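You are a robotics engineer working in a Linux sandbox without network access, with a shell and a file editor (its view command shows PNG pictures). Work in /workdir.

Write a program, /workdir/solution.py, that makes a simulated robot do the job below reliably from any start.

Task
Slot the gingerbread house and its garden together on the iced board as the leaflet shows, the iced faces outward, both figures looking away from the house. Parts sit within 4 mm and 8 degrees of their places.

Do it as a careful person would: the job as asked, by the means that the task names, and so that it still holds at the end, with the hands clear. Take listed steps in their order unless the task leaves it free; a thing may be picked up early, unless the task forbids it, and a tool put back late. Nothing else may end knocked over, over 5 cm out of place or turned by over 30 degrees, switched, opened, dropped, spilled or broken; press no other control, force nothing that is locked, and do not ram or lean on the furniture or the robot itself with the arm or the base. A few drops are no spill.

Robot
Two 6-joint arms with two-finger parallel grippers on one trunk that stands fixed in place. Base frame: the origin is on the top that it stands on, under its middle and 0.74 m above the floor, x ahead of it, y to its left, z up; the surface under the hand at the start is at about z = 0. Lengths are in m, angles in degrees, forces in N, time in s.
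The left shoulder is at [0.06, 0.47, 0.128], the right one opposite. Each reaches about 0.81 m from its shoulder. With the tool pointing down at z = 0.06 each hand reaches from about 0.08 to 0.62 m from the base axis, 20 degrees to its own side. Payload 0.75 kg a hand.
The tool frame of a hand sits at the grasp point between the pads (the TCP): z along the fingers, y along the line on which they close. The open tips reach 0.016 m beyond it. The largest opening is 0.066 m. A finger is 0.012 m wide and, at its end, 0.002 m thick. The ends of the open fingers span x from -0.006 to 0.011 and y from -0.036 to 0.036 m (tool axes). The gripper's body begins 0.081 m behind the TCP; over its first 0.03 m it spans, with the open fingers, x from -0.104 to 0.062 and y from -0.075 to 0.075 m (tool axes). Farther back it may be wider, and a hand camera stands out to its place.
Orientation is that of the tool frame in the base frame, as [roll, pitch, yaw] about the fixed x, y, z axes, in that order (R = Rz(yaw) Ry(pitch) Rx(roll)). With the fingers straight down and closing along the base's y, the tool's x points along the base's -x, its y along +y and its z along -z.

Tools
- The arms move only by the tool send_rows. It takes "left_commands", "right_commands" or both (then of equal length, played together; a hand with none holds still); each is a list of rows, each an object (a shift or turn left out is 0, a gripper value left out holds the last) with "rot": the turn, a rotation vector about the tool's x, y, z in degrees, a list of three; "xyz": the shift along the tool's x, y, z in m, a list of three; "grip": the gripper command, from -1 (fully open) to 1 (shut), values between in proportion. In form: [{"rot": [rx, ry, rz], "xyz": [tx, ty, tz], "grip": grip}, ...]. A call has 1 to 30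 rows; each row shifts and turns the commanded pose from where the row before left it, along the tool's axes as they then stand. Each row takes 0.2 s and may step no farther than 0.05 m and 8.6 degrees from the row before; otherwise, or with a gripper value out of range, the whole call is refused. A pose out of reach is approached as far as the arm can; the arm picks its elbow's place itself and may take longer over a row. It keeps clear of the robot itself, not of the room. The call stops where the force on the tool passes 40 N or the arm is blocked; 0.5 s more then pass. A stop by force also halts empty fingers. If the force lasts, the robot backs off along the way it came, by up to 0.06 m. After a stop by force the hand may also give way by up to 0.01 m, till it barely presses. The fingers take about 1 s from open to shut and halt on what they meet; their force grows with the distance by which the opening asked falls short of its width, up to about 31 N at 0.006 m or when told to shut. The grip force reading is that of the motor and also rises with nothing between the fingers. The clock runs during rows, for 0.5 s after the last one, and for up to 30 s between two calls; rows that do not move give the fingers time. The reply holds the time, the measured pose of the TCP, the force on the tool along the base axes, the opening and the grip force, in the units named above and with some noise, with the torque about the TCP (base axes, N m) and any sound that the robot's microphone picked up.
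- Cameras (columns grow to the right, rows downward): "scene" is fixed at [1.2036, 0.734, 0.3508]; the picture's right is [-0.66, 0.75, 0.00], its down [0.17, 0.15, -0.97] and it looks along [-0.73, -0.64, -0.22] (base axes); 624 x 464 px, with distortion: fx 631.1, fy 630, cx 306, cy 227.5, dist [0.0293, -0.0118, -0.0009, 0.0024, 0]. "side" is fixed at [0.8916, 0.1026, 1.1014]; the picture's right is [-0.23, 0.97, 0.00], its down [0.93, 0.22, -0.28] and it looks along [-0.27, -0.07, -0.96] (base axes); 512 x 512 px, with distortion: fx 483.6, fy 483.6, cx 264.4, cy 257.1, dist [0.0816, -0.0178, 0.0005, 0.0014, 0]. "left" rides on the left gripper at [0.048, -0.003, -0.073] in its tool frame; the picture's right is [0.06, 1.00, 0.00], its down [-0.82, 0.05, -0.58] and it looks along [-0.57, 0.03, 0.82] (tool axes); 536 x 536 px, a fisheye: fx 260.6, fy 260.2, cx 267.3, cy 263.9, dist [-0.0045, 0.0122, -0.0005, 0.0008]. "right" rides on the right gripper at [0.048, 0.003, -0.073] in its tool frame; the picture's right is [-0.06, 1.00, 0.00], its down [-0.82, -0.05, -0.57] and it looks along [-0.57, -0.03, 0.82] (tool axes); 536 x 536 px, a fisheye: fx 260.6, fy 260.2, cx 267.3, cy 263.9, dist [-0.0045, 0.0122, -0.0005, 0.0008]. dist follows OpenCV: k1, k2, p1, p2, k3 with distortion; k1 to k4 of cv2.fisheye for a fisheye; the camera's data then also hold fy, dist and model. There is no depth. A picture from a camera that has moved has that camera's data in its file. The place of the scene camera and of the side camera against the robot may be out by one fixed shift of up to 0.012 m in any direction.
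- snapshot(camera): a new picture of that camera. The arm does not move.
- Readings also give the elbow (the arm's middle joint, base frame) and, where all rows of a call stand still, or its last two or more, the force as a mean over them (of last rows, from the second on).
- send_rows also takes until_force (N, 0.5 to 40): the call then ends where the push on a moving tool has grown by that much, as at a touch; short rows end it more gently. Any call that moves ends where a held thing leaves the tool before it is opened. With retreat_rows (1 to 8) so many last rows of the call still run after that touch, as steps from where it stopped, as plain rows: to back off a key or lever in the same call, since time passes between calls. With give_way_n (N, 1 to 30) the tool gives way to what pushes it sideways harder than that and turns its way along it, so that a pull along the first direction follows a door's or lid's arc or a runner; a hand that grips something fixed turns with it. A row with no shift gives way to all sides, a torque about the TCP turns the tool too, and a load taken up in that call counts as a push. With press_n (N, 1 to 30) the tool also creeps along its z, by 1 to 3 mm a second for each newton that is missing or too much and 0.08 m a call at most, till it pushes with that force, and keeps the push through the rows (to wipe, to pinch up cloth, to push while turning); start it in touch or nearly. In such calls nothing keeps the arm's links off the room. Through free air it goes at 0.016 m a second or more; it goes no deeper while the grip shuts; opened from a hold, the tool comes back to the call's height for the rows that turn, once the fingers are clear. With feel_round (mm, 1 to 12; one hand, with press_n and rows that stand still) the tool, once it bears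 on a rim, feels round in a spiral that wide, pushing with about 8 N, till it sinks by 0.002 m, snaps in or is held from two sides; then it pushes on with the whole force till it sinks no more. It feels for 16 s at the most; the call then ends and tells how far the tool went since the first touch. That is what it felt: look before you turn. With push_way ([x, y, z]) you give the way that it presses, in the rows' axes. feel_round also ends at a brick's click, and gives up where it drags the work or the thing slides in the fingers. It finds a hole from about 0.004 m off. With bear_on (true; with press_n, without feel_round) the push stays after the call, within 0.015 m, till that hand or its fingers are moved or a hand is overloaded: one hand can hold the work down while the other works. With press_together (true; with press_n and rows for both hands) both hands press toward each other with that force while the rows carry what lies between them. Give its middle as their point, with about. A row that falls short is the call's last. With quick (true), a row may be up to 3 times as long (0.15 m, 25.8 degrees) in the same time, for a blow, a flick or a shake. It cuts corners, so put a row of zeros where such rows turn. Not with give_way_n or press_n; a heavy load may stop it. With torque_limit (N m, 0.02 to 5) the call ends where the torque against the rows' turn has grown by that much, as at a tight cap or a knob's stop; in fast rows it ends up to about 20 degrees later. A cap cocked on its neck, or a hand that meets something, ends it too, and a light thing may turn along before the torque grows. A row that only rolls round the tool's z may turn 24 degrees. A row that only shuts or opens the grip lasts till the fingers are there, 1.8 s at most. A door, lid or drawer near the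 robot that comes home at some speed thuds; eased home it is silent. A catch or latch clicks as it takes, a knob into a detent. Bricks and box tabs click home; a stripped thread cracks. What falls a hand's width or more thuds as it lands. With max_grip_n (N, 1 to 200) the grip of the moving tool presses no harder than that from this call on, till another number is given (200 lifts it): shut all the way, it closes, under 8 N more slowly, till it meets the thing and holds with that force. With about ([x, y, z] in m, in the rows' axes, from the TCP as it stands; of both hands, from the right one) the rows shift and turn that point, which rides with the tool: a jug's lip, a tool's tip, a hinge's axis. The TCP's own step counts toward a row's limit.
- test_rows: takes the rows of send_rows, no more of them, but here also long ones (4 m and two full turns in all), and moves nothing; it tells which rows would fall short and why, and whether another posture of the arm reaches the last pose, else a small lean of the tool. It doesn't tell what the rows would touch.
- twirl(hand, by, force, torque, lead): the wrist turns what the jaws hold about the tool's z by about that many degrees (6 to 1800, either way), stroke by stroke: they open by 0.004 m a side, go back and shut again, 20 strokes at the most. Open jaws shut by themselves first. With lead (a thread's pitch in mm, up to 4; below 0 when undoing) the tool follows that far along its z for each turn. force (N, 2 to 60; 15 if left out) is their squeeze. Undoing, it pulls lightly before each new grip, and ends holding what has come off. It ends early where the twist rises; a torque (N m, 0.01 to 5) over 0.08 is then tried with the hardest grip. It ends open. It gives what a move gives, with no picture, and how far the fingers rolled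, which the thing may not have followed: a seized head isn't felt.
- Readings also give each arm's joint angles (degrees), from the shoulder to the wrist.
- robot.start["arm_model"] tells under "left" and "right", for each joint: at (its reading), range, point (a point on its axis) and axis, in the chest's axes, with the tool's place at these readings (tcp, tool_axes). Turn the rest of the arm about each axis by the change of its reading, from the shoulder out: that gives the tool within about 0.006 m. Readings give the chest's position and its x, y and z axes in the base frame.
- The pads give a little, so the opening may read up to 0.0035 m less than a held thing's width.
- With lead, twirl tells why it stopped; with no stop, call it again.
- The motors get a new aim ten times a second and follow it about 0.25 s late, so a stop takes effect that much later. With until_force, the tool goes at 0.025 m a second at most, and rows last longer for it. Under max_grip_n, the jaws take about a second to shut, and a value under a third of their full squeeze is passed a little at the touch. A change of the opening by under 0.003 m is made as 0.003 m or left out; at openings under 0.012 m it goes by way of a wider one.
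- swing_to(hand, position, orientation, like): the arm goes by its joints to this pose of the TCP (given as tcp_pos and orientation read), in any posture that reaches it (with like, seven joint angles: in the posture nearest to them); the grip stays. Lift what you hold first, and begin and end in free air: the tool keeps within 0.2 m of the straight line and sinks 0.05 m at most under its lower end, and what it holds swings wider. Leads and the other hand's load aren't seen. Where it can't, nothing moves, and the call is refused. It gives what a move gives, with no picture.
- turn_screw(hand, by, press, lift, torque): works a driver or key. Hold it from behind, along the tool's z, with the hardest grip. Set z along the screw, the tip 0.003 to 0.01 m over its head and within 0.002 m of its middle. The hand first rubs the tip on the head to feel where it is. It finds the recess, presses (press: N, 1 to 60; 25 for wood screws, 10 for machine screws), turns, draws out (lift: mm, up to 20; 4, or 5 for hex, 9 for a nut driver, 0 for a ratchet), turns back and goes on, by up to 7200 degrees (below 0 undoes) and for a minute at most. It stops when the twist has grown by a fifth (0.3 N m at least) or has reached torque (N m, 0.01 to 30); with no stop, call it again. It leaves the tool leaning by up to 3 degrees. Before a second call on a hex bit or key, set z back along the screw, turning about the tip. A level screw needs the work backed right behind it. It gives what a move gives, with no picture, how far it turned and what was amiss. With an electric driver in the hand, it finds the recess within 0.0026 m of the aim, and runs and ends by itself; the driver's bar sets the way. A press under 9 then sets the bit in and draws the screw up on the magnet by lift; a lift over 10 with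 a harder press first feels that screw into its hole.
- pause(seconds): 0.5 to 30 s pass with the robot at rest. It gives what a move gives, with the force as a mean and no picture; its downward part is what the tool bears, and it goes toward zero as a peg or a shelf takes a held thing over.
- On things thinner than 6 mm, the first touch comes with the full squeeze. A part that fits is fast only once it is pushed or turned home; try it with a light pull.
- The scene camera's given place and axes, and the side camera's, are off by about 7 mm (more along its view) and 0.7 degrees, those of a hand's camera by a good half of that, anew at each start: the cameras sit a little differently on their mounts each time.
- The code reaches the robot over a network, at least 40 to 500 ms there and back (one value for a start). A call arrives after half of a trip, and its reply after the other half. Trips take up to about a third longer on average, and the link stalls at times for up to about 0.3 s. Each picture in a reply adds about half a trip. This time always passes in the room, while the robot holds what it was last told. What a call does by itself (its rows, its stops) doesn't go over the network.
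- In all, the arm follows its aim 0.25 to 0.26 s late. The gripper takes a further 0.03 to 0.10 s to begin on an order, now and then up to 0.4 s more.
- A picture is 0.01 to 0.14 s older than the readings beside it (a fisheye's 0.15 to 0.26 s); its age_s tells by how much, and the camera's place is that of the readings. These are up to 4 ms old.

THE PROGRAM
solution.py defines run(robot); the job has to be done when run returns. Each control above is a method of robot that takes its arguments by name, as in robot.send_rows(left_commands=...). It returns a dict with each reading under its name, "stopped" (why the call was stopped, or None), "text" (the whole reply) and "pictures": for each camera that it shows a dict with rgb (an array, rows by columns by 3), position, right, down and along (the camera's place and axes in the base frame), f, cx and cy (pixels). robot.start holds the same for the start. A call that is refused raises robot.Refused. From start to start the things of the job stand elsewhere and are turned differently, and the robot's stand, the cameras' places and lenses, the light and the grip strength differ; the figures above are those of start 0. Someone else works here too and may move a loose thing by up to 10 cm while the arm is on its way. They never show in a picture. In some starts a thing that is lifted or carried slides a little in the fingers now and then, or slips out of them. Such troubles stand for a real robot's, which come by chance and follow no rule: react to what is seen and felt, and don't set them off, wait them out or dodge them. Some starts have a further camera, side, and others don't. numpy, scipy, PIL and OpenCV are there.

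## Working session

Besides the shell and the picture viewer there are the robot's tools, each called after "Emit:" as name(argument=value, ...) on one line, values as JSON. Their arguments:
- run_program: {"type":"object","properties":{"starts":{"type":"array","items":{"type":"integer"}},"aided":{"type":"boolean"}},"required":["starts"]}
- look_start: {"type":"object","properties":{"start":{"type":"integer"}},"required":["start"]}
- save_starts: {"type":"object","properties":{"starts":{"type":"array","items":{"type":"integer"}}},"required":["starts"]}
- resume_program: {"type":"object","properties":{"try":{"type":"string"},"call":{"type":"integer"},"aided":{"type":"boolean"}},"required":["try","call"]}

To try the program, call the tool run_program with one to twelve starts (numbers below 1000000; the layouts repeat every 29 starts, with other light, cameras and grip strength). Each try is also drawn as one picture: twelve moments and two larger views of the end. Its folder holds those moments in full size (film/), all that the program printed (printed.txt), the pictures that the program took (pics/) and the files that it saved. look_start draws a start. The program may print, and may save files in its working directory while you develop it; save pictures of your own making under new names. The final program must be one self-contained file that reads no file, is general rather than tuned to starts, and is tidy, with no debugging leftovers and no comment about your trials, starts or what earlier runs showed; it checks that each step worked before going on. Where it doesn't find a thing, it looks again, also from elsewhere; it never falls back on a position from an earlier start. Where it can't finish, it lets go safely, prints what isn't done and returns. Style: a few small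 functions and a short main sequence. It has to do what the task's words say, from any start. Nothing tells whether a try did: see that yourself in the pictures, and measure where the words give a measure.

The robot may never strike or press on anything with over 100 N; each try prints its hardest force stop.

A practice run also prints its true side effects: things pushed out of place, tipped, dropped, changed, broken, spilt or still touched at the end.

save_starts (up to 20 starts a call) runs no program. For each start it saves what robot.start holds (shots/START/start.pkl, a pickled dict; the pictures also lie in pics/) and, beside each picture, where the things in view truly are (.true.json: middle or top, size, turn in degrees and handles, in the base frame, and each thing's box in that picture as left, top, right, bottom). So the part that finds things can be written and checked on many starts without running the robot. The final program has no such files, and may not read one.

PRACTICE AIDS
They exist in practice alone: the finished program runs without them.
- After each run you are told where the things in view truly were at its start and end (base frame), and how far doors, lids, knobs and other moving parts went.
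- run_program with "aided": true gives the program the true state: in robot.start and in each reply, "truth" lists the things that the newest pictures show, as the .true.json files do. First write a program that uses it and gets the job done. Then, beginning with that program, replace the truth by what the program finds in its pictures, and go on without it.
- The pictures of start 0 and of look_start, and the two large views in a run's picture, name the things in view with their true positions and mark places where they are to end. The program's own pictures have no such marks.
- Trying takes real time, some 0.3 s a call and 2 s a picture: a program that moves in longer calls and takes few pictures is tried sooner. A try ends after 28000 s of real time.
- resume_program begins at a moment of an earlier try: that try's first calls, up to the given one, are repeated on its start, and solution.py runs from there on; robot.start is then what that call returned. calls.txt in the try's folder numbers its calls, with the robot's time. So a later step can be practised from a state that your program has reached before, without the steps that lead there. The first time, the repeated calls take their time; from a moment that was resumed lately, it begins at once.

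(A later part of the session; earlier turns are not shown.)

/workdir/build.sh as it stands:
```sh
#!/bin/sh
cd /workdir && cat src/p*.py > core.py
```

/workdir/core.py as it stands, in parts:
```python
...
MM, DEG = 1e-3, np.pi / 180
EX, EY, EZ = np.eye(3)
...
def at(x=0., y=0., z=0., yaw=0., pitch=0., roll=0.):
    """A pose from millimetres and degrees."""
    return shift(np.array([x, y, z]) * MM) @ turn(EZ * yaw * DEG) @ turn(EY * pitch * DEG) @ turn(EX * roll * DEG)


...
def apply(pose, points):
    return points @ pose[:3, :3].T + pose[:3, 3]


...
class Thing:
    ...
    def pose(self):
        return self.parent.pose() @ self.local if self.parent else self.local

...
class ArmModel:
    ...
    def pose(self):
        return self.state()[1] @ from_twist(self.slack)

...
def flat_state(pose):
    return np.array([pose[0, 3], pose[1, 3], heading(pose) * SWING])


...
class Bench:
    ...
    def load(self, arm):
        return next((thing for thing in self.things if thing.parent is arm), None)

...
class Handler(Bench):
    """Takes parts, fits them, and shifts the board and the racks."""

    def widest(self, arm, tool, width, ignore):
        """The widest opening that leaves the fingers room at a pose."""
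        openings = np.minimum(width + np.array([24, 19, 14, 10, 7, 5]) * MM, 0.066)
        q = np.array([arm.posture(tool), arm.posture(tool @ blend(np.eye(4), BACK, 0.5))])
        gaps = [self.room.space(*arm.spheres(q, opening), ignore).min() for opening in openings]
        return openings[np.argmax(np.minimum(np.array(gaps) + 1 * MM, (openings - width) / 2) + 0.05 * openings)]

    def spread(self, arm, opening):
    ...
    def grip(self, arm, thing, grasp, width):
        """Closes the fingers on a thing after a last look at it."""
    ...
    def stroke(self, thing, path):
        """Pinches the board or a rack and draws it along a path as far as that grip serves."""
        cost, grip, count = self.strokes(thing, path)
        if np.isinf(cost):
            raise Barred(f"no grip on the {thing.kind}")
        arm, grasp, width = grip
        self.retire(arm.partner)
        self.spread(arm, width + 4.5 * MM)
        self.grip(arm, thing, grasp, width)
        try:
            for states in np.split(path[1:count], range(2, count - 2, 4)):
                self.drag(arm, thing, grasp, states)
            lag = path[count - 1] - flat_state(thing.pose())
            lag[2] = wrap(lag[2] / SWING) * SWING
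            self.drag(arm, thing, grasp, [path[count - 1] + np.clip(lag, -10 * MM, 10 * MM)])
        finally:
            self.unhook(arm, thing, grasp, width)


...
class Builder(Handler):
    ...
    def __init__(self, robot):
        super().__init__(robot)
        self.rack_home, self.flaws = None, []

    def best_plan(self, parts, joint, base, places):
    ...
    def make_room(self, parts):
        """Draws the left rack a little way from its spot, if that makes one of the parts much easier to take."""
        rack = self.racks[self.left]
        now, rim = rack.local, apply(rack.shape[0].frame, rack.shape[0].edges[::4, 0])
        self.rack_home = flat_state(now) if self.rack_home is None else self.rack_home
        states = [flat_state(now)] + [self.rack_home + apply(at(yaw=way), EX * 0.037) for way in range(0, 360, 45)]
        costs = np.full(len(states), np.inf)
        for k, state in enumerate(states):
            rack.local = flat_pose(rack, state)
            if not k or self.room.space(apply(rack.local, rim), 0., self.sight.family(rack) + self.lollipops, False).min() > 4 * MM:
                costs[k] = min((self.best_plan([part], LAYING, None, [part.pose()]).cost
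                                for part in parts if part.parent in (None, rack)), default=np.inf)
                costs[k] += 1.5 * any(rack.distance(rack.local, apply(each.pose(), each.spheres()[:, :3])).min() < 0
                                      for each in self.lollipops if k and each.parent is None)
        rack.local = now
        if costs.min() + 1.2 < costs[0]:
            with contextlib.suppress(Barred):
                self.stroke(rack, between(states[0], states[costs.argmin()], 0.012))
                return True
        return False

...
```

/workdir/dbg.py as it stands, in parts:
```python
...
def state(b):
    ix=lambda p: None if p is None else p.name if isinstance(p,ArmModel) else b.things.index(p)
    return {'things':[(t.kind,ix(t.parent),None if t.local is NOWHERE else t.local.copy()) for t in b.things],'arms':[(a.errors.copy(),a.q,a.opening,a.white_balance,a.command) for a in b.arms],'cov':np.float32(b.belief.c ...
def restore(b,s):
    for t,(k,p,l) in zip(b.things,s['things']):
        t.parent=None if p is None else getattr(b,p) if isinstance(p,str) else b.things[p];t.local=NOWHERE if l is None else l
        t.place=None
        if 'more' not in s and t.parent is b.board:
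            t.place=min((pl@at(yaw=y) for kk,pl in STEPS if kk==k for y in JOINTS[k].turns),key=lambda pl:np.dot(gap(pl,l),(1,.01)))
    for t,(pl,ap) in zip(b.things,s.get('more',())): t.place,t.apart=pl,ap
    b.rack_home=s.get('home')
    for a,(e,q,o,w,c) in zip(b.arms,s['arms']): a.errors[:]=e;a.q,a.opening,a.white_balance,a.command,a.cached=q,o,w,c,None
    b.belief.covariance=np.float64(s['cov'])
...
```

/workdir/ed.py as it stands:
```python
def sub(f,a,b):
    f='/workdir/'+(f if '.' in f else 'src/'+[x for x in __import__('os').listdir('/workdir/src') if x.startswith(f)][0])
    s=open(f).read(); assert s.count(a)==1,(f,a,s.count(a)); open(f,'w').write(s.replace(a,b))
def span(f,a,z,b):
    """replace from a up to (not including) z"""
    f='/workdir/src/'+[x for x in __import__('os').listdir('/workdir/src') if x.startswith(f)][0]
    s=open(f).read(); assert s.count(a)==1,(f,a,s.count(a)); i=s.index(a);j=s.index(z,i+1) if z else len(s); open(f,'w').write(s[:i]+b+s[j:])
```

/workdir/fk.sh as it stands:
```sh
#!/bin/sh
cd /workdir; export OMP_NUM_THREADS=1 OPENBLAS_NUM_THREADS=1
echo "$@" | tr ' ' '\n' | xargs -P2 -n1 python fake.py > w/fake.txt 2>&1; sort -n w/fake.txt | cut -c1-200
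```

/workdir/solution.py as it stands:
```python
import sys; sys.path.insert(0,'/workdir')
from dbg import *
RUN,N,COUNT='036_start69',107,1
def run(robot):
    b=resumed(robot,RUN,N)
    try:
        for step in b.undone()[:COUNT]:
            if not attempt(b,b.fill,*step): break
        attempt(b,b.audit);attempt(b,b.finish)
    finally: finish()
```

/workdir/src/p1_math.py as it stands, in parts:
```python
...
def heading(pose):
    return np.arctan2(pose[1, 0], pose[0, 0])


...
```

```bash
cd /workdir && grep -v '^      ' runs/038*/log.txt | cut -c1-170 | head -70
```

```text
   look 1 l board:96/128 lrack:61/349 !chimne:17/75 lollip:89/122 lollip:100/25 MISS chimney 1 MISS fence 1
MOVE chimney left cost 2.3 width 30 lean 23 tip 0 grasp at [-0. -0. 42.] board (459,96,182) call 2 t 88 
   look 2 l board:97/82 lrack:72/371 !chimne:6/64 MISS chimney 1 MISS fence 1
TROUBLE the chimney is not seen where it should be call 7 confirm <take <carry_out <advance <fill <attempt
   look 3 l board:98/75 lrack:84/347 !chimne:7/66 lollip:90/103 lollip:100/18 MISS chimney 2
   look 4 l lrack:93/427 !chimne:20/78 lollip:94/117 lollip:100/15 MISS chimney 3
FIND chimney True [543.5 345.2  31.1] y [-0.03, -0.02, 1.0] z [0.86, 0.5, 0.04] on left rack
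   look 5 l board:91/59 leafle:83/187 lrack:89/345 chimne:84/132 lollip:97/71
   look 6 l board:90/101 lrack:93/383 rrack:88/345 chimne:94/151 lollip:98/108 !lollip:100/13
   look 7 l board:97/47 leafle:100/22 lrack:86/397 chimne:97/143 lollip:97/123 lollip:98/100
STUDY [542.6 344.9  30.7] axis [0.86, 0.5, 0.04]
MOVE chimney left cost 2.7 width 30 lean 75 tip 0 grasp at [ 0. 18. 21.] board (460,96,182) call 28 t 141 
   look 8 l board:86/115 leafle:83/178 lrack:95/398 chimne:87/148 lollip:90/74
   look 9 l !board:100/12 leafle:94/107 lrack:94/359 chimne:91/130 lollip:96/94
   grip chimney w 28.5 err [0.4 -0.5 1.9 | 0.3 -0.2 0.1] q [-11.3  43.7  57.9  -4.9  87.4 138.4]
   look 10 r board:90/214 !leafle:100/14 lrack:92/120 chimne:85/81 lollip:97/78
   look 11 l board:69/36 leafle:90/103 rrack:95/418 chimne:80/75
   inhand [0.0 -0.6 -3.1 | -0.5 -1.7 -0.7] q [-27.3  25.3  97.2 -89.   58.  -62.5] leeway [0. 0.]
    engage 7 [0. 0.] True
   look 12 r board:90/218 leafle:100/15 lrack:100/45 chimne:81/77 lollip:98/78
   look 13 l board:72/25 leafle:89/99 rrack:94/411 chimne:72/70
    review h 0.7 top 0.7 [-0.2  0.2] rot [-3.3 -0.4  0.3] inhand [-1.1 -0.6 -3.1 | -0.0 1.7 -0.4]
   release w 28.5
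   look 14 r board:92/232 leafle:100/15 lrack:99/190 chimne:84/95 lollip:96/78
   look 15 l board:78/134 leafle:90/104 rrack:95/396 chimne:97/82
DONE chimney misses 0 seen at [0.3 0.9 0.2 | -0.5 0.0 0.6] misfit 0.46
   look 16 l board:93/158 leafle:92/69 lrack:93/166 rrack:95/379 roof:95/146 !roof:100/13 chimne:100/48 wall:100/26 !wall:91/12 door:83/24 door g:94/103 lollip:98/88
   look 17 r board:100/130 leafle:100/74 lrack:94/71 !roof:84/13 roof:97/134 chimne:94/75 wall:100/18 window:100/17 !lollip:58/12
   look 18 l board:88/151 leafle:97/48 lrack:100/32 rrack:97/246 roof:69/76 roof:93/175 chimne:77/98 !wall:84/13 wall:100/22 door:80/21 door g:86/45
   look 19 r board:98/165 leafle:100/101 lrack:94/418 rrack:97/288 roof:82/108 roof:97/173 chimne:93/99 !wall:100/13 wall:100/19 window:100/26 lollip:85/77 lollip:100/55
AUDIT chimney 0.52 [-0.3 0.9 0.5 | -0.9 0.6 -0.0] 
AUDIT wall 0.62 [1.0 1.2 1.6 | -0.8 0.2 0.2] 
AUDIT window gable 0.63 [0.0 2.8 0.3 | 0.3 0.1 -0.3] 
```

```bash
cd /workdir && grep -H "TROUBLE\|^FIND" runs/03[2456]_*/log.txt | grep -v "no way to bring the chimney" | sed 's/runs\///; s/\/log.txt//; s/ <fill <attempt//; s/ <carry_out <advance//; s/ y \[.*on / on /' | cut -c1-150 | awk '{k=$1" "$2" "$3" "$4; c[k]++; if (c[k]<=3) print}' | head -90
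```

```text
032_start30:TROUBLE the snowman is not seen where it should be call 1104 inspect <bring <carry_out <place <build
032_start30:TROUBLE the snowman is not seen where it should be call 1110 inspect <bring <carry_out <place <build
032_start30:TROUBLE the snowman is not seen where it should be call 1116 inspect <bring <carry_out <place <build
032_start31:TROUBLE the roof does not sit in its place call 395 let_go <carry_out <place <build
032_start31:TROUBLE the roof is not seen where it should be call 427 take <carry_out <place <build
032_start31:TROUBLE the roof is not seen where it should be call 431 take <carry_out <place <build
032_start31:TROUBLE the roof is not seen where it should be call 435 take <carry_out <place <build
032_start33:TROUBLE the chimney does not sit in its place call 535 let_go <carry_out <place <build
032_start34:TROUBLE the fingers missed the board call 123 grip <stroke <place <build
032_start34:TROUBLE the fingers missed the board call 137 grip <stroke <place <build
032_start34:TROUBLE the fingers missed the board call 151 grip <stroke <place <build
032_start35:TROUBLE the door gable does not sit in its place call 287 let_go <carry_out <place <build
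032_start35:TROUBLE the roof does not sit in its place call 504 let_go <carry_out <place <build
032_start35:TROUBLE the roof does not sit in its place call 551 let_go <carry_out <place <build
032_start37:TROUBLE no way to bring the lollipop to its place call 857 place <build
032_start37:TROUBLE no way to bring the lollipop to its place call 869 place <build
032_start37:TROUBLE no way to bring the lollipop to its place call 881 place <build
032_start38:TROUBLE the left arm stopped: stopped in row 4 (left hand): the held thing left the tool; the commanded pose is now the measured one call 
032_start38:TROUBLE the lollipop is not seen where it should be call 875 inspect <bring <carry_out <place <build
032_start38:TROUBLE the lollipop is not seen where it should be call 881 inspect <bring <carry_out <place <build
032_start38:TROUBLE the lollipop is not seen where it should be call 887 inspect <bring <carry_out <place <build
032_start39:TROUBLE the roof does not sit in its place call 588 let_go <carry_out <place <build
032_start39:TROUBLE the left arm stopped: stopped in row 5 (left hand): the arm was blocked (forearm on something outside); the commanded pose is now 
032_start39:TROUBLE the snowman is not seen where it should be call 1228 take <carry_out <place <build
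034_start41:TROUBLE the left arm's way is barred call 1648 route <go <retire <finish <attempt
034_start43:TROUBLE the roof does not go into its place call 585 fit
034_start43:TROUBLE the roof does not go into its place call 775 fit
034_start43:TROUBLE the man does not go into its place call 1870 fit
034_start43:FIND leaflet True [272.1  42.2   3.1] on None
034_start46:TROUBLE the roof does not go into its place call 588 fit
034_start46:TROUBLE no way to bring the snowman to its place call 1355 advance
034_start46:FIND leaflet True [280.3  -9.1   4.3] on None
034_start46:TROUBLE the rack is not seen where it should be call 1379 grip <stroke <make_room <advance
034_start46:FIND rack True [524.1 369.4  19.8] on None
034_start49:TROUBLE the board has moved call 1029 grip <stroke <advance
034_start50:TROUBLE a pose is out of the right arm's reach call 5 posture <glide <survey <attempt
034_start50:TROUBLE a pose is out of the right arm's reach call 11 posture <glide <survey <attempt
034_start50:TROUBLE a pose is out of the right arm's reach call 17 posture <glide <survey <attempt
034_start52:TROUBLE the roof does not go into its place call 557 fit
034_start52:TROUBLE the roof does not go into its place call 746 fit
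035_start53:TROUBLE the lollipop is not seen where it should be call 1213 let_go
035_start53:FIND lollipop True [548.8  94.9  26.7] on board
035_start53:TROUBLE no grip on the board call 1276 plan_stroke <stroke <advance
035_start53:TROUBLE no grip on the board call 1277 plan_stroke <stroke <advance
035_start53:TROUBLE no grip on the board call 1278 plan_stroke <stroke <advance
035_start55:TROUBLE the lollipop does not go into its place call 1157 fit
035_start55:TROUBLE the lollipop is not seen where it should be call 1221 confirm <let_go
035_start55:FIND lollipop True [609.3  60.4   7.8] on None
035_start59:TROUBLE the lollipop is not seen where it should be call 995 grip <take
035_start59:FIND lollipop True [423.5 131.2  57.3] on board
035_start59:TROUBLE the right arm fell short call 1081 send <drive <travel <go <watch <bring
035_start59:TROUBLE the left rack has moved call 1213 grip <stroke <make_room <advance
035_start63:TROUBLE a pose is out of the right arm's reach call 98 posture <glide <drag <stroke <advance
035_start63:TROUBLE the left rack is not seen where it should be call 965 grip <stroke <make_room <advance
035_start63:FIND left rack True [494.5 301.8  19.8] on None
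035_start63:TROUBLE no way to bring the lollipop to its place call 1016 advance
035_start68:FIND leaflet True [310.3  37.9  -0. ] on None
035_start68:TROUBLE the board is not seen where it should be call 97 grip <stroke <advance
035_start68:FIND board True [480.9  47.5  18.1] on None
035_start68:FIND leaflet True [325.4 196.3   0.4] on None
035_start68:FIND leaflet True [295.  121.2   0.3] on None
035_start68:TROUBLE the lollipop is not seen where it should be call 1167 study
035_start68:FIND lollipop True [420.8 548.6   9.5] on None
035_start68:TROUBLE the lollipop is not seen where it should be call 1274 confirm <<genexpr> <take
035_start68:FIND lollipop True [382.8 436.6   6.7] on None
035_start68:TROUBLE the left arm stopped: stopped in row 1 (left hand): the held thing left the tool; the commanded pose is now the measured one call 
035_start68:TROUBLE the lollipop is not seen where it should be call 1338 study
035_start68:FIND lollipop True [383.8 412.4   8.8] on None
035_start68:TROUBLE no way to bring the lollipop to its place call 1359 advance
035_start68:TROUBLE the lollipop has moved call 1381 grip <take
035_start68:FIND lollipop True [333.4 367.2   9. ] on None
035_start79:TROUBLE the lollipop is not seen where it should be call 1123 confirm <let_go
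035_start79:FIND lollipop True [570.1 130.7  27.1] on board
035_start79:TROUBLE the lollipop is not seen where it should be call 1195 confirm <let_go
035_start79:FIND lollipop True [579.2 112.9  26.3] on board
036_start65:FIND leaflet True [260.3 -18.6   0.9] on None
036_start69:TROUBLE the chimney is not seen where it should be call 532 grip <take
036_start69:FIND chimney True [581.6 336.4   0.7] on left rack
036_start69:TROUBLE the chimney is not seen where it should be call 593 grip <take
036_start69:FIND chimney True [564.1 339.8  31.9] on left rack
036_start76:FIND leaflet True [294.6 153.5  -2.1] on None
```

```bash
cd /workdir && for r in 034_start46 035_start63 035_start59; do echo $r; grep "SURVEY" runs/$r/log.txt | grep -o "rack', [^)]*)" | head -1; grep -A0 "STROKE.*rack\|FIND.*rack\|TROUBLE.*rack" runs/$r/log.txt | grep -v '^--' | cut -c1-120; python - $r <<'EOF'
import pickle,sys
from dbg import *
s=pickle.load(open(f'/workdir/runs/{sys.argv[1]}/end.pkl','rb'));l=s['things'][2][2];print('end',np.round(l[:2,3]*1e3),round(heading(l)/DEG))
EOF
done
```

```text
034_start46
rack', [555.0, 369.0, 20.0], 86)
STROKE rack (555,370,86) to [521.6 369.6  85.7] n 4 call 1295
STROKE rack (526,371,86) to [521.6 369.6  85.7] n 2 call 1360
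TROUBLE the rack is not seen where it should be call 1379 grip <stroke <make_room <advance <fill <attempt
FIND rack True [524.1 369.4  19.8] y [-1.0, 0.07, 0.0] z [0.0, 0.0, 1.0] on None
end [520. 370.] 86
035_start63
rack', [496.0, 302.0, 20.0], 98)
STROKE left rack (495,302,98) to [494.6 338.8  98. ] n 5 call 947
TROUBLE the left rack is not seen where it should be call 965 grip <stroke <make_room <advance <fill <attempt
FIND left rack True [494.5 301.8  19.8] y [-0.99, -0.14, 0.0] z [0.0, 0.0, 1.0] on None
STROKE left rack (495,302,98) to [520.7 328.   98. ] n 4 call 1029
end [522. 328.] 97
035_start59
rack', [516.0, 364.0, 19.0], 78)
STROKE left rack (518,371,77) to [478.3 364.3  78.3] n 5 call 1206
TROUBLE the left rack has moved call 1213 grip <stroke <make_room <advance <fill <attempt
STROKE left rack (515,366,78) to [478.3 364.3  78.3] n 5 call 1214
end [478. 365.] 79
```

```bash
cd /workdir && python - <<'EOF'
from ed import *
sub('p8','''    """Takes parts, fits them, and shifts the board and the racks."""
''','''    """Takes parts, fits them, and shifts the board and the racks, whose homes are where they were first gripped."""

    def __init__(self, robot):
        super().__init__(robot)
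        self.homes = {}
''')
sub('p8','''        self.grip(arm, thing, grasp, width)
        try:
''','''        self.grip(arm, thing, grasp, width)
        self.homes.setdefault(thing, flat_state(thing.pose()))
        try:
''')
sub('p8','''        self.rack_home, self.flaws = None, []
''','''        self.flaws = []
''')
sub('p8','''        self.rack_home = flat_state(now) if self.rack_home is None else self.rack_home
        states = [flat_state(now)] + [self.rack_home + apply(at(yaw=way), EX * 0.037) for way in range(0, 360, 45)]
''','''        home = self.homes.get(rack, flat_state(now))
        states = [flat_state(now)] + [home + apply(at(yaw=way), EX * 0.037) for way in range(0, 360, 45)]
''')
sub('p8','Draws the left rack a little way from its spot,','Draws the left rack a little way from its home,')
sub('dbg.py',"'home':b.rack_home","'home':b.homes.get(b.racks[b.left])")
sub('dbg.py',"    b.rack_home=s.get('home')\n","    b.homes={} if s.get('home') is None else {b.racks[b.left]:s['home']}\n")
EOF
./build.sh; python -m pyflakes core.py 2>/dev/null | head; python -c "import core"; ./fk.sh 22 18; cp core.py solution.py; rm -rf w/src_039; cp -r src w/src_039
```

```text
18 97s [226] [180] [180] [165] [150] [120] loL1.1d6b90r [195] loL1.6d3b33r snL1.8 maL0.5P [225]
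22 98s [255] [240] [150] loL0.0d11b90r loL2.3d3b43r snL1.8 maL0.2P [225]
```

Emit:
run_program(starts=[88,89,92,95,96,99,101,103,104,106,107,108])

```text
start 88: the program ran to its end; ended at 3010 s after 1525 calls; force stops 0; side effects: none; picture: runs/039_start88/film.png
truly, at the start (base frame, m): iced house board middle [0.54, 0.036, 0.009], turned -100.0 degrees; chocolate door middle [0.581, -0.2, 0.035], turned 89.0 degrees; door gable middle [0.414, -0.307, 0.058], turned 89.0 degrees; window gable middle [0.359, -0.306, 0.058], turned 89.0 degrees; gingerbread man middle [0.607, 0.273, 0.04], turned 78.0 degrees; sugar snowman middle [0.621, 0.341, 0.038], turned 78.0 degrees; gingerbread wall middle [0.469, -0.308, 0.043], turned 89.0 degrees; lower tree half middle [0.471, -0.193, 0.042], turned 89.0 degrees; upper tree half middle [0.416, -0.192, 0.047], turned 89.0 degrees; gingerbread fence middle [0.542, 0.306, 0.031], turned 78.0 degrees; gingerbread wall middle [0.524, -0.309, 0.043], turned 89.0 degrees; lower tree half middle [0.526, -0.194, 0.042], turned 89.0 degrees; upper tree half middle [0.361, -0.191, 0.047], turned 89.0 degrees; gingerbread fence middle [0.563, 0.404, 0.031], turned 78.0 degrees; gingerbread roof middle [0.472, 0.336, 0.05], turned 78.0 degrees; red lollipop middle [0.658, 0.239, 0.007], turned 59.0 degrees
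truly, at the end (base frame, m): iced house board middle [0.479, 0.058, 0.009], turned -137.0 degrees; chocolate door middle [0.47, 0.067, 0.033], turned 43.0 degrees; door gable middle [0.47, 0.067, 0.068], turned -137.0 degrees; window gable middle [0.527, 0.006, 0.068], turned 43.0 degrees; gingerbread man middle [0.464, 0.129, 0.038], turned -137.0 degrees; sugar snowman middle [0.41, 0.079, 0.036], turned -137.0 degrees; gingerbread wall middle [0.468, 0.008, 0.041], turned -47.0 degrees; lower tree half middle [0.44, -0.059, 0.04], turned -137.0 degrees; upper tree half middle [0.44, -0.059, 0.057], turned 132.0 degrees; gingerbread fence middle [0.348, 0.059, 0.029], turned -137.0 degrees; gingerbread wall middle [0.529, 0.065, 0.041], turned 133.0 degrees; lower tree half middle [0.598, 0.087, 0.04], turned -137.0 degrees; upper tree half middle [0.597, 0.087, 0.057], turned 133.0 degrees; gingerbread fence middle [0.488, 0.189, 0.029], turned 43.0 degrees; gingerbread roof middle [0.472, 0.013, 0.091], turned -47.0 degrees; red lollipop middle [0.54, 0.148, 0.036], turned 148.0 degrees
The house and its garden are built.

start 89: the program ran to its end; ended at 2863 s after 1692 calls; force stops 0; side effects: none; picture: runs/039_start89/film.png
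truly, at the start (base frame, m): iced house board middle [0.525, 0.064, 0.009], turned 88.0 degrees; chocolate door middle [0.592, -0.161, 0.035], turned 98.0 degrees; door gable middle [0.443, -0.292, 0.058], turned 98.0 degrees; window gable middle [0.388, -0.299, 0.058], turned 98.0 degrees; gingerbread man middle [0.643, 0.294, 0.04], turned 80.0 degrees; sugar snowman middle [0.654, 0.363, 0.038], turned 80.0 degrees; gingerbread wall middle [0.497, -0.285, 0.043], turned 98.0 degrees; lower tree half middle [0.482, -0.171, 0.042], turned 98.0 degrees; upper tree half middle [0.427, -0.178, 0.047], turned 98.0 degrees; gingerbread fence middle [0.577, 0.326, 0.031], turned 80.0 degrees; gingerbread wall middle [0.552, -0.277, 0.043], turned 98.0 degrees; lower tree half middle [0.536, -0.163, 0.042], turned 98.0 degrees; upper tree half middle [0.373, -0.185, 0.047], turned 98.0 degrees; gingerbread fence middle [0.594, 0.424, 0.031], turned 80.0 degrees; gingerbread roof middle [0.506, 0.353, 0.05], turned 80.0 degrees; red lollipop middle [0.647, 0.488, 0.006], turned 89.0 degrees
truly, at the end (base frame, m): iced house board middle [0.449, 0.084, 0.009], turned -150.0 degrees; chocolate door middle [0.442, 0.095, 0.033], turned 29.0 degrees; door gable middle [0.441, 0.095, 0.068], turned -150.0 degrees; window gable middle [0.483, 0.022, 0.068], turned 30.0 degrees; gingerbread man middle [0.45, 0.156, 0.038], turned -150.0 degrees; sugar snowman middle [0.387, 0.121, 0.036], turned -150.0 degrees; gingerbread wall middle [0.426, 0.038, 0.041], turned -60.0 degrees; lower tree half middle [0.383, -0.021, 0.04], turned 30.0 degrees; upper tree half middle [0.57, 0.086, 0.057], turned 120.0 degrees; gingerbread fence middle [0.322, 0.115, 0.029], turned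 30.0 degrees; gingerbread wall middle [0.499, 0.08, 0.041], turned 119.0 degrees; lower tree half middle [0.571, 0.086, 0.04], turned -150.0 degrees; upper tree half middle [0.383, -0.021, 0.057], turned -60.0 degrees; gingerbread fence middle [0.487, 0.209, 0.029], turned 30.0 degrees; gingerbread roof middle [0.431, 0.041, 0.091], turned -61.0 degrees; red lollipop middle [0.528, 0.158, 0.036], turned 14.0 degrees
The house and its garden are built.

start 92: the program ran to its end; ended at 2273 s after 1385 calls; force stops 0; side effects: none; picture: runs/039_start92/film.png
truly, at the start (base frame, m): iced house board middle [0.507, -0.025, 0.009], turned 18.0 degrees; chocolate door middle [0.617, -0.305, 0.035], turned 90.0 degrees; door gable middle [0.453, -0.415, 0.058], turned 90.0 degrees; window gable middle [0.398, -0.415, 0.058], turned 90.0 degrees; gingerbread man middle [0.613, 0.246, 0.04], turned 98.0 degrees; sugar snowman middle [0.603, 0.316, 0.038], turned 98.0 degrees; gingerbread wall middle [0.508, -0.415, 0.043], turned 90.0 degrees; lower tree half middle [0.507, -0.3, 0.042], turned 90.0 degrees; upper tree half middle [0.452, -0.3, 0.047], turned 90.0 degrees; gingerbread fence middle [0.541, 0.257, 0.031], turned 98.0 degrees; gingerbread wall middle [0.563, -0.415, 0.043], turned 90.0 degrees; lower tree half middle [0.562, -0.3, 0.042], turned 90.0 degrees; upper tree half middle [0.397, -0.3, 0.047], turned 90.0 degrees; gingerbread fence middle [0.527, 0.356, 0.031], turned 98.0 degrees; gingerbread roof middle [0.464, 0.262, 0.05], turned 98.0 degrees; red lollipop middle [0.575, 0.194, 0.007], turned -73.0 degrees
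truly, at the end (base frame, m): iced house board middle [0.478, 0.034, 0.009], turned -136.0 degrees; chocolate door middle [0.469, 0.043, 0.033], turned -136.0 degrees; door gable middle [0.468, 0.043, 0.068], turned -136.0 degrees; window gable middle [0.526, -0.018, 0.068], turned 44.0 degrees; gingerbread man middle [0.461, 0.104, 0.038], turned -136.0 degrees; sugar snowman middle [0.408, 0.054, 0.036], turned -136.0 degrees; gingerbread wall middle [0.528, 0.041, 0.041], turned 134.0 degrees; lower tree half middle [0.596, 0.065, 0.04], turned -136.0 degrees; upper tree half middle [0.595, 0.065, 0.057], turned 134.0 degrees; gingerbread fence middle [0.484, 0.165, 0.029], turned 43.0 degrees; gingerbread wall middle [0.467, -0.017, 0.041], turned -46.0 degrees; lower tree half middle [0.441, -0.084, 0.04], turned 44.0 degrees; upper tree half middle [0.441, -0.083, 0.057], turned 133.0 degrees; gingerbread fence middle [0.347, 0.034, 0.029], turned -136.0 degrees; gingerbread roof middle [0.47, -0.012, 0.091], turned -46.0 degrees; red lollipop middle [0.541, 0.126, 0.036], turned 89.0 degrees
The house and its garden are built.

start 95: the program ran to its end; ended at 2162 s after 1361 calls; force stops 0; side effects: none; picture: runs/039_start95/film.png
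truly, at the start (base frame, m): iced house board middle [0.529, -0.045, 0.009], turned -46.0 degrees; chocolate door middle [0.574, -0.291, 0.035], turned 94.0 degrees; door gable middle [0.418, -0.413, 0.058], turned 94.0 degrees; window gable middle [0.363, -0.417, 0.058], turned 94.0 degrees; gingerbread man middle [0.591, 0.198, 0.04], turned 76.0 degrees; sugar snowman middle [0.609, 0.266, 0.038], turned 76.0 degrees; gingerbread wall middle [0.473, -0.409, 0.043], turned 94.0 degrees; lower tree half middle [0.464, -0.295, 0.042], turned 94.0 degrees; upper tree half middle [0.409, -0.299, 0.047], turned 94.0 degrees; gingerbread fence middle [0.528, 0.235, 0.031], turned 76.0 degrees; gingerbread wall middle [0.528, -0.405, 0.043], turned 94.0 degrees; lower tree half middle [0.519, -0.291, 0.042], turned 94.0 degrees; upper tree half middle [0.355, -0.303, 0.047], turned 94.0 degrees; gingerbread fence middle [0.553, 0.332, 0.031], turned 76.0 degrees; gingerbread roof middle [0.46, 0.268, 0.05], turned 76.0 degrees; red lollipop middle [0.66, 0.375, 0.006], turned -104.0 degrees
truly, at the end (base frame, m): iced house board middle [0.457, -0.013, 0.009], turned -136.0 degrees; chocolate door middle [0.448, -0.005, 0.033], turned -136.0 degrees; door gable middle [0.448, -0.004, 0.068], turned -136.0 degrees; window gable middle [0.506, -0.064, 0.068], turned 44.0 degrees; gingerbread man middle [0.441, 0.057, 0.038], turned -136.0 degrees; sugar snowman middle [0.388, 0.007, 0.036], turned -136.0 degrees; gingerbread wall middle [0.508, -0.006, 0.041], turned 134.0 degrees; lower tree half middle [0.576, 0.018, 0.04], turned 44.0 degrees; upper tree half middle [0.421, -0.13, 0.057], turned 134.0 degrees; gingerbread fence middle [0.463, 0.118, 0.029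], turned 44.0 degrees; gingerbread wall middle [0.447, -0.063, 0.041], turned -46.0 degrees; lower tree half middle [0.421, -0.13, 0.04], turned -136.0 degrees; upper tree half middle [0.575, 0.018, 0.057], turned 134.0 degrees; gingerbread fence middle [0.327, -0.013, 0.029], turned 44.0 degrees; gingerbread roof middle [0.45, -0.058, 0.091], turned -46.0 degrees; red lollipop middle [0.365, -0.07, 0.036], turned 89.0 degrees
The house and its garden are built.

start 96: the program ran to its end; ended at 2409 s after 1472 calls; force stops 0; side effects: none; picture: runs/039_start96/film.png
truly, at the start (base frame, m): iced house board middle [0.529, 0.062, 0.009], turned -99.0 degrees; chocolate door middle [0.597, -0.166, 0.035], turned 94.0 degrees; door gable middle [0.44, -0.287, 0.058], turned 94.0 degrees; window gable middle [0.385, -0.291, 0.058], turned 94.0 degrees; gingerbread man middle [0.626, 0.341, 0.04], turned 103.0 degrees; sugar snowman middle [0.611, 0.409, 0.038], turned 103.0 degrees; gingerbread wall middle [0.495, -0.283, 0.043], turned 94.0 degrees; lower tree half middle [0.487, -0.169, 0.042], turned 94.0 degrees; upper tree half middle [0.432, -0.173, 0.047], turned 94.0 degrees; gingerbread fence middle [0.553, 0.345, 0.031], turned 103.0 degrees; gingerbread wall middle [0.55, -0.279, 0.043], turned 94.0 degrees; lower tree half middle [0.542, -0.165, 0.042], turned 94.0 degrees; upper tree half middle [0.377, -0.177, 0.047], turned 94.0 degrees; gingerbread fence middle [0.531, 0.443, 0.031], turned 103.0 degrees; gingerbread roof middle [0.477, 0.343, 0.05], turned 103.0 degrees; red lollipop middle [0.379, 0.485, 0.006], turned -43.0 degrees
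truly, at the end (base frame, m): iced house board middle [0.469, 0.087, 0.009], turned -151.0 degrees; chocolate door middle [0.463, 0.097, 0.033], turned 29.0 degrees; door gable middle [0.463, 0.098, 0.068], turned -151.0 degrees; window gable middle [0.503, 0.025, 0.068], turned 29.0 degrees; gingerbread man middle [0.471, 0.159, 0.038], turned -151.0 degrees; sugar snowman middle [0.408, 0.124, 0.036], turned -151.0 degrees; gingerbread wall middle [0.447, 0.041, 0.041], turned -61.0 degrees; lower tree half middle [0.592, 0.086, 0.04], turned -151.0 degrees; upper tree half middle [0.591, 0.087, 0.057], turned 119.0 degrees; gingerbread fence middle [0.509, 0.211, 0.029], turned 29.0 degrees; gingerbread wall middle [0.52, 0.081, 0.041], turned 119.0 degrees; lower tree half middle [0.403, -0.018, 0.04], turned 29.0 degrees; upper tree half middle [0.402, -0.018, 0.057], turned 119.0 degrees; gingerbread fence middle [0.343, 0.12, 0.029], turned 29.0 degrees; gingerbread roof middle [0.451, 0.045, 0.091], turned -61.0 degrees; red lollipop middle [0.365, 0.057, 0.036], turned -106.0 degrees
The house and its garden are built.

start 99: the program ran to its end; ended at 2736 s after 1440 calls; force stops 0; side effects: none; picture: runs/039_start99/film.png
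truly, at the start (base frame, m): iced house board middle [0.516, 0.04, 0.009], turned 27.0 degrees; chocolate door middle [0.592, -0.196, 0.035], turned 92.0 degrees; door gable middle [0.431, -0.311, 0.058], turned 92.0 degrees; window gable middle [0.376, -0.313, 0.058], turned 92.0 degrees; gingerbread man middle [0.615, 0.305, 0.04], turned 92.0 degrees; sugar snowman middle [0.613, 0.375, 0.038], turned 92.0 degrees; gingerbread wall middle [0.486, -0.309, 0.043], turned 92.0 degrees; lower tree half middle [0.482, -0.194, 0.042], turned 92.0 degrees; upper tree half middle [0.427, -0.196, 0.047], turned 92.0 degrees; gingerbread fence middle [0.545, 0.322, 0.031], turned 92.0 degrees; gingerbread wall middle [0.541, -0.308, 0.043], turned 92.0 degrees; lower tree half middle [0.537, -0.193, 0.042], turned 92.0 degrees; upper tree half middle [0.372, -0.198, 0.047], turned 92.0 degrees; gingerbread fence middle [0.541, 0.422, 0.031], turned 92.0 degrees; gingerbread roof middle [0.469, 0.334, 0.05], turned 92.0 degrees; red lollipop middle [0.362, 0.29, 0.02], turned -87.0 degrees
truly, at the end (base frame, m): iced house board middle [0.48, 0.074, 0.009], turned -137.0 degrees; chocolate door middle [0.471, 0.083, 0.033], turned -137.0 degrees; door gable middle [0.471, 0.084, 0.068], turned -137.0 degrees; window gable middle [0.528, 0.022, 0.068], turned 43.0 degrees; gingerbread man middle [0.465, 0.144, 0.038], turned -137.0 degrees; sugar snowman middle [0.411, 0.095, 0.036], turned -137.0 degrees; gingerbread wall middle [0.47, 0.024, 0.041], turned -47.0 degrees; lower tree half middle [0.442, -0.044, 0.04], turned -137.0 degrees; upper tree half middle [0.598, 0.104, 0.057], turned 133.0 degrees; gingerbread fence middle [0.489, 0.205, 0.029], turned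 43.0 degrees; gingerbread wall middle [0.531, 0.081, 0.041], turned 133.0 degrees; lower tree half middle [0.599, 0.104, 0.04], turned -137.0 degrees; upper tree half middle [0.441, -0.044, 0.057], turned -47.0 degrees; gingerbread fence middle [0.35, 0.075, 0.029], turned -137.0 degrees; gingerbread roof middle [0.473, 0.028, 0.091], turned -47.0 degrees; red lollipop middle [0.544, 0.167, 0.036], turned 88.0 degrees
The house and its garden are built.

start 101: the program ran to its end; ended at 2382 s after 1516 calls; force stops 0; side effects: none; picture: runs/039_start101/film.png
truly, at the start (base frame, m): iced house board middle [0.482, 0.075, 0.009], turned -103.0 degrees; chocolate door middle [0.576, -0.167, 0.035], turned 97.0 degrees; door gable middle [0.425, -0.296, 0.058], turned 97.0 degrees; window gable middle [0.37, -0.302, 0.058], turned 97.0 degrees; gingerbread man middle [0.627, 0.296, 0.04], turned 85.0 degrees; sugar snowman middle [0.634, 0.366, 0.038], turned 85.0 degrees; gingerbread wall middle [0.48, -0.289, 0.043], turned 97.0 degrees; lower tree half middle [0.466, -0.175, 0.042], turned 97.0 degrees; upper tree half middle [0.412, -0.181, 0.047], turned 97.0 degrees; gingerbread fence middle [0.56, 0.322, 0.031], turned 85.0 degrees; gingerbread wall middle [0.534, -0.283, 0.043], turned 97.0 degrees; lower tree half middle [0.521, -0.169, 0.042], turned 97.0 degrees; upper tree half middle [0.357, -0.188, 0.047], turned 97.0 degrees; gingerbread fence middle [0.569, 0.422, 0.031], turned 85.0 degrees; gingerbread roof middle [0.486, 0.345, 0.05], turned 85.0 degrees; red lollipop middle [0.539, 0.498, 0.007], turned -68.0 degrees
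truly, at the end (base frame, m): iced house board middle [0.449, 0.087, 0.009], turned -151.0 degrees; chocolate door middle [0.443, 0.098, 0.033], turned 29.0 degrees; door gable middle [0.442, 0.098, 0.068], turned -151.0 degrees; window gable middle [0.483, 0.025, 0.068], turned 29.0 degrees; gingerbread man middle [0.451, 0.159, 0.038], turned -151.0 degrees; sugar snowman middle [0.388, 0.124, 0.036], turned -151.0 degrees; gingerbread wall middle [0.5, 0.082, 0.041], turned 119.0 degrees; lower tree half middle [0.384, -0.018, 0.04], turned 29.0 degrees; upper tree half middle [0.383, -0.018, 0.057], turned 119.0 degrees; gingerbread fence middle [0.322, 0.12, 0.029], turned 29.0 degrees; gingerbread wall middle [0.426, 0.041, 0.041], turned -61.0 degrees; lower tree half middle [0.572, 0.088, 0.04], turned -151.0 degrees; upper tree half middle [0.571, 0.088, 0.057], turned 119.0 degrees; gingerbread fence middle [0.488, 0.212, 0.029], turned 29.0 degrees; gingerbread roof middle [0.431, 0.045, 0.091], turned -61.0 degrees; red lollipop middle [0.341, 0.056, 0.036], turned -76.0 degrees
The house and its garden are built.

start 103: the program ran to its end; ended at 2291 s after 1300 calls; force stops 0; side effects: none; picture: runs/039_start103/film.png
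truly, at the start (base frame, m): iced house board middle [0.48, -0.036, 0.009], turned 90.0 degrees; chocolate door middle [0.576, -0.247, 0.035], turned 103.0 degrees; door gable middle [0.44, -0.391, 0.058], turned 103.0 degrees; window gable middle [0.386, -0.404, 0.058], turned 103.0 degrees; gingerbread man middle [0.62, 0.201, 0.04], turned 97.0 degrees; sugar snowman middle [0.612, 0.27, 0.038], turned 97.0 degrees; gingerbread wall middle [0.494, -0.379, 0.043], turned 103.0 degrees; lower tree half middle [0.467, -0.267, 0.042], turned 103.0 degrees; upper tree half middle [0.414, -0.279, 0.047], turned 103.0 degrees; gingerbread fence middle [0.548, 0.212, 0.031], turned 97.0 degrees; gingerbread wall middle [0.547, -0.366, 0.043], turned 103.0 degrees; lower tree half middle [0.521, -0.254, 0.042], turned 103.0 degrees; upper tree half middle [0.36, -0.292, 0.047], turned 103.0 degrees; gingerbread fence middle [0.536, 0.312, 0.031], turned 97.0 degrees; gingerbread roof middle [0.472, 0.218, 0.05], turned 97.0 degrees; red lollipop middle [0.323, 0.356, 0.007], turned 98.0 degrees
truly, at the end (base frame, m): iced house board middle [0.45, -0.043, 0.009], turned -119.0 degrees; chocolate door middle [0.439, -0.037, 0.033], turned 61.0 degrees; door gable middle [0.438, -0.037, 0.068], turned -119.0 degrees; window gable middle [0.512, -0.078, 0.068], turned 61.0 degrees; gingerbread man middle [0.414, 0.019, 0.038], turned -119.0 degrees; sugar snowman middle [0.378, -0.044, 0.036], turned -119.0 degrees; gingerbread wall middle [0.496, -0.021, 0.041], turned 151.0 degrees; lower tree half middle [0.555, 0.022, 0.04], turned 61.0 degrees; upper tree half middle [0.449, -0.166, 0.057], turned 149.0 degrees; gingerbread fence middle [0.325, -0.081, 0.029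], turned 61.0 degrees; gingerbread wall middle [0.455, -0.094, 0.041], turned -29.0 degrees; lower tree half middle [0.449, -0.166, 0.04], turned -119.0 degrees; upper tree half middle [0.554, 0.022, 0.057], turned 151.0 degrees; gingerbread fence middle [0.419, 0.085, 0.029], turned -120.0 degrees; gingerbread roof middle [0.492, -0.026, 0.091], turned 151.0 degrees; red lollipop middle [0.379, -0.124, 0.036], turned 16.0 degrees
The house and its garden are built.

start 104: the program ran to its end; ended at 2367 s after 1436 calls; force stops 0; side effects: none; picture: runs/039_start104/film.png
truly, at the start (base frame, m): iced house board middle [0.448, 0.063, 0.009], turned 86.0 degrees; chocolate door middle [0.579, -0.166, 0.035], turned 96.0 degrees; door gable middle [0.427, -0.293, 0.058], turned 96.0 degrees; window gable middle [0.372, -0.299, 0.058], turned 96.0 degrees; gingerbread man middle [0.661, 0.291, 0.04], turned 86.0 degrees; sugar snowman middle [0.666, 0.361, 0.038], turned 86.0 degrees; gingerbread wall middle [0.482, -0.287, 0.043], turned 96.0 degrees; lower tree half middle [0.469, -0.173, 0.042], turned 96.0 degrees; upper tree half middle [0.415, -0.179, 0.047], turned 96.0 degrees; gingerbread fence middle [0.592, 0.316, 0.031], turned 86.0 degrees; gingerbread wall middle [0.536, -0.281, 0.043], turned 96.0 degrees; lower tree half middle [0.524, -0.167, 0.042], turned 96.0 degrees; upper tree half middle [0.36, -0.185, 0.047], turned 96.0 degrees; gingerbread fence middle [0.599, 0.416, 0.031], turned 86.0 degrees; gingerbread roof middle [0.518, 0.336, 0.05], turned 86.0 degrees; red lollipop middle [0.497, 0.501, 0.007], turned -64.0 degrees
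truly, at the end (base frame, m): iced house board middle [0.45, 0.075, 0.009], turned -151.0 degrees; chocolate door middle [0.444, 0.086, 0.033], turned -151.0 degrees; door gable middle [0.443, 0.086, 0.068], turned -151.0 degrees; window gable middle [0.484, 0.013, 0.068], turned 29.0 degrees; gingerbread man middle [0.452, 0.147, 0.038], turned -151.0 degrees; sugar snowman middle [0.389, 0.113, 0.036], turned -151.0 degrees; gingerbread wall middle [0.427, 0.029, 0.041], turned -61.0 degrees; lower tree half middle [0.384, -0.03, 0.04], turned 29.0 degrees; upper tree half middle [0.572, 0.075, 0.057], turned 119.0 degrees; gingerbread fence middle [0.489, 0.2, 0.029], turned 29.0 degrees; gingerbread wall middle [0.5, 0.07, 0.041], turned 119.0 degrees; lower tree half middle [0.572, 0.075, 0.04], turned -151.0 degrees; upper tree half middle [0.383, -0.029, 0.057], turned 119.0 degrees; gingerbread fence middle [0.323, 0.108, 0.029], turned 29.0 degrees; gingerbread roof middle [0.432, 0.033, 0.091], turned -61.0 degrees; red lollipop middle [0.342, 0.043, 0.036], turned -136.0 degrees
The house and its garden are built.

start 106: the program ran to its end; ended at 2175 s after 1248 calls; force stops 0; side effects: none; picture: runs/039_start106/film.png
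truly, at the start (base frame, m): iced house board middle [0.5, 0.079, 0.009], turned -19.0 degrees; chocolate door middle [0.6, -0.215, 0.035], turned 83.0 degrees; door gable middle [0.424, -0.305, 0.058], turned 83.0 degrees; window gable middle [0.369, -0.299, 0.058], turned 83.0 degrees; gingerbread man middle [0.649, 0.355, 0.04], turned 99.0 degrees; sugar snowman middle [0.638, 0.424, 0.038], turned 99.0 degrees; gingerbread wall middle [0.478, -0.311, 0.043], turned 83.0 degrees; lower tree half middle [0.492, -0.197, 0.042], turned 83.0 degrees; upper tree half middle [0.437, -0.191, 0.047], turned 83.0 degrees; gingerbread fence middle [0.577, 0.363, 0.031], turned 99.0 degrees; gingerbread wall middle [0.533, -0.318, 0.043], turned 83.0 degrees; lower tree half middle [0.546, -0.204, 0.042], turned 83.0 degrees; upper tree half middle [0.383, -0.184, 0.047], turned 83.0 degrees; gingerbread fence middle [0.561, 0.462, 0.031], turned 99.0 degrees; gingerbread roof middle [0.501, 0.366, 0.05], turned 99.0 degrees; red lollipop middle [0.378, 0.391, 0.007], turned -172.0 degrees
truly, at the end (base frame, m): iced house board middle [0.458, 0.09, 0.009], turned -151.0 degrees; chocolate door middle [0.451, 0.1, 0.033], turned 29.0 degrees; door gable middle [0.451, 0.101, 0.068], turned -151.0 degrees; window gable middle [0.491, 0.027, 0.068], turned 29.0 degrees; gingerbread man middle [0.46, 0.162, 0.038], turned -151.0 degrees; sugar snowman middle [0.396, 0.127, 0.036], turned -151.0 degrees; gingerbread wall middle [0.508, 0.084, 0.041], turned 119.0 degrees; lower tree half middle [0.391, -0.015, 0.04], turned -151.0 degrees; upper tree half middle [0.39, -0.014, 0.057], turned 119.0 degrees; gingerbread fence middle [0.497, 0.214, 0.029], turned 29.0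 degrees; gingerbread wall middle [0.435, 0.044, 0.041], turned -61.0 degrees; lower tree half middle [0.581, 0.089, 0.04], turned 29.0 degrees; upper tree half middle [0.58, 0.089, 0.057], turned 119.0 degrees; gingerbread fence middle [0.332, 0.123, 0.029], turned 29.0 degrees; gingerbread roof middle [0.44, 0.047, 0.091], turned -61.0 degrees; red lollipop middle [0.539, 0.162, 0.036], turned 44.0 degrees
The house and its garden are built.

start 107: the program ran to its end; ended at 2183 s after 1148 calls; force stops 0; side effects: none; picture: runs/039_start107/film.png
truly, at the start (base frame, m): iced house board middle [0.5, -0.096, 0.009], turned 3.0 degrees; chocolate door middle [0.611, -0.336, 0.035], turned 78.0 degrees; door gable middle [0.427, -0.411, 0.058], turned 78.0 degrees; window gable middle [0.373, -0.4, 0.058], turned 78.0 degrees; gingerbread man middle [0.604, 0.228, 0.04], turned 101.0 degrees; sugar snowman middle [0.591, 0.296, 0.038], turned 101.0 degrees; gingerbread wall middle [0.481, -0.422, 0.043], turned 78.0 degrees; lower tree half middle [0.504, -0.309, 0.042], turned 78.0 degrees; upper tree half middle [0.45, -0.298, 0.047], turned 78.0 degrees; gingerbread fence middle [0.532, 0.234, 0.031], turned 101.0 degrees; gingerbread wall middle [0.535, -0.433, 0.043], turned 78.0 degrees; lower tree half middle [0.558, -0.32, 0.042], turned 78.0 degrees; upper tree half middle [0.396, -0.287, 0.047], turned 78.0 degrees; gingerbread fence middle [0.513, 0.332, 0.031], turned 101.0 degrees; gingerbread roof middle [0.455, 0.234, 0.05], turned 101.0 degrees; red lollipop middle [0.667, 0.268, 0.007], turned -173.0 degrees
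truly, at the end (base frame, m): iced house board middle [0.472, -0.024, 0.009], turned -119.0 degrees; chocolate door middle [0.461, -0.017, 0.033], turned -119.0 degrees; door gable middle [0.46, -0.018, 0.068], turned -119.0 degrees; window gable middle [0.534, -0.058, 0.068], turned 61.0 degrees; gingerbread man middle [0.435, 0.039, 0.038], turned -119.0 degrees; sugar snowman middle [0.4, -0.025, 0.036], turned -119.0 degrees; gingerbread wall middle [0.518, -0.001, 0.041], turned 151.0 degrees; lower tree half middle [0.576, 0.042, 0.04], turned 61.0 degrees; upper tree half middle [0.575, 0.042, 0.057], turned 151.0 degrees; gingerbread fence middle [0.439, 0.102, 0.029], turned -119.0 degrees; gingerbread wall middle [0.477, -0.075, 0.041], turned -29.0 degrees; lower tree half middle [0.473, -0.147, 0.04], turned 61.0 degrees; upper tree half middle [0.472, -0.146, 0.057], turned 150.0 degrees; gingerbread fence middle [0.348, -0.063, 0.029], turned -118.0 degrees; gingerbread roof middle [0.479, -0.069, 0.091], turned -29.0 degrees; red lollipop middle [0.399, -0.109, 0.036], turned 136.0 degrees
The house and its garden are built.

start 108: the program ran to its end; ended at 2952 s after 1548 calls; force stops 0; side effects: none; picture: runs/039_start108/film.png
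truly, at the start (base frame, m): iced house board middle [0.517, 0.051, 0.009], turned -171.0 degrees; chocolate door middle [0.577, -0.156, 0.035], turned 102.0 degrees; door gable middle [0.438, -0.297, 0.058], turned 102.0 degrees; window gable middle [0.384, -0.308, 0.058], turned 102.0 degrees; gingerbread man middle [0.615, 0.3, 0.04], turned 90.0 degrees; sugar snowman middle [0.615, 0.37, 0.038], turned 90.0 degrees; gingerbread wall middle [0.492, -0.286, 0.043], turned 102.0 degrees; lower tree half middle [0.468, -0.173, 0.042], turned 102.0 degrees; upper tree half middle [0.414, -0.185, 0.047], turned 102.0 degrees; gingerbread fence middle [0.545, 0.32, 0.031], turned 90.0 degrees; gingerbread wall middle [0.545, -0.275, 0.043], turned 102.0 degrees; lower tree half middle [0.522, -0.162, 0.042], turned 102.0 degrees; upper tree half middle [0.36, -0.196, 0.047], turned 102.0 degrees; gingerbread fence middle [0.545, 0.42, 0.031], turned 90.0 degrees; gingerbread roof middle [0.47, 0.335, 0.05], turned 90.0 degrees; red lollipop middle [0.665, 0.473, 0.007], turned -4.0 degrees
truly, at the end (base frame, m): iced house board middle [0.466, 0.076, 0.009], turned -135.0 degrees; chocolate door middle [0.457, 0.085, 0.033], turned 45.0 degrees; door gable middle [0.456, 0.085, 0.068], turned -135.0 degrees; window gable middle [0.515, 0.025, 0.068], turned 45.0 degrees; gingerbread man middle [0.448, 0.146, 0.038], turned -135.0 degrees; sugar snowman middle [0.396, 0.094, 0.036], turned -135.0 degrees; gingerbread wall middle [0.457, 0.025, 0.041], turned -45.0 degrees; lower tree half middle [0.431, -0.043, 0.04], turned 45.0 degrees; upper tree half middle [0.583, 0.11, 0.057], turned 135.0 degrees; gingerbread fence middle [0.47, 0.206, 0.029], turned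 45.0 degrees; gingerbread wall middle [0.516, 0.085, 0.041], turned 135.0 degrees; lower tree half middle [0.584, 0.11, 0.04], turned -135.0 degrees; upper tree half middle [0.431, -0.042, 0.057], turned -45.0 degrees; gingerbread fence middle [0.335, 0.072, 0.029], turned -135.0 degrees; gingerbread roof middle [0.46, 0.031, 0.091], turned -45.0 degrees; red lollipop middle [0.375, 0.018, 0.036], turned 90.0 degrees
The house and its garden are built.
```

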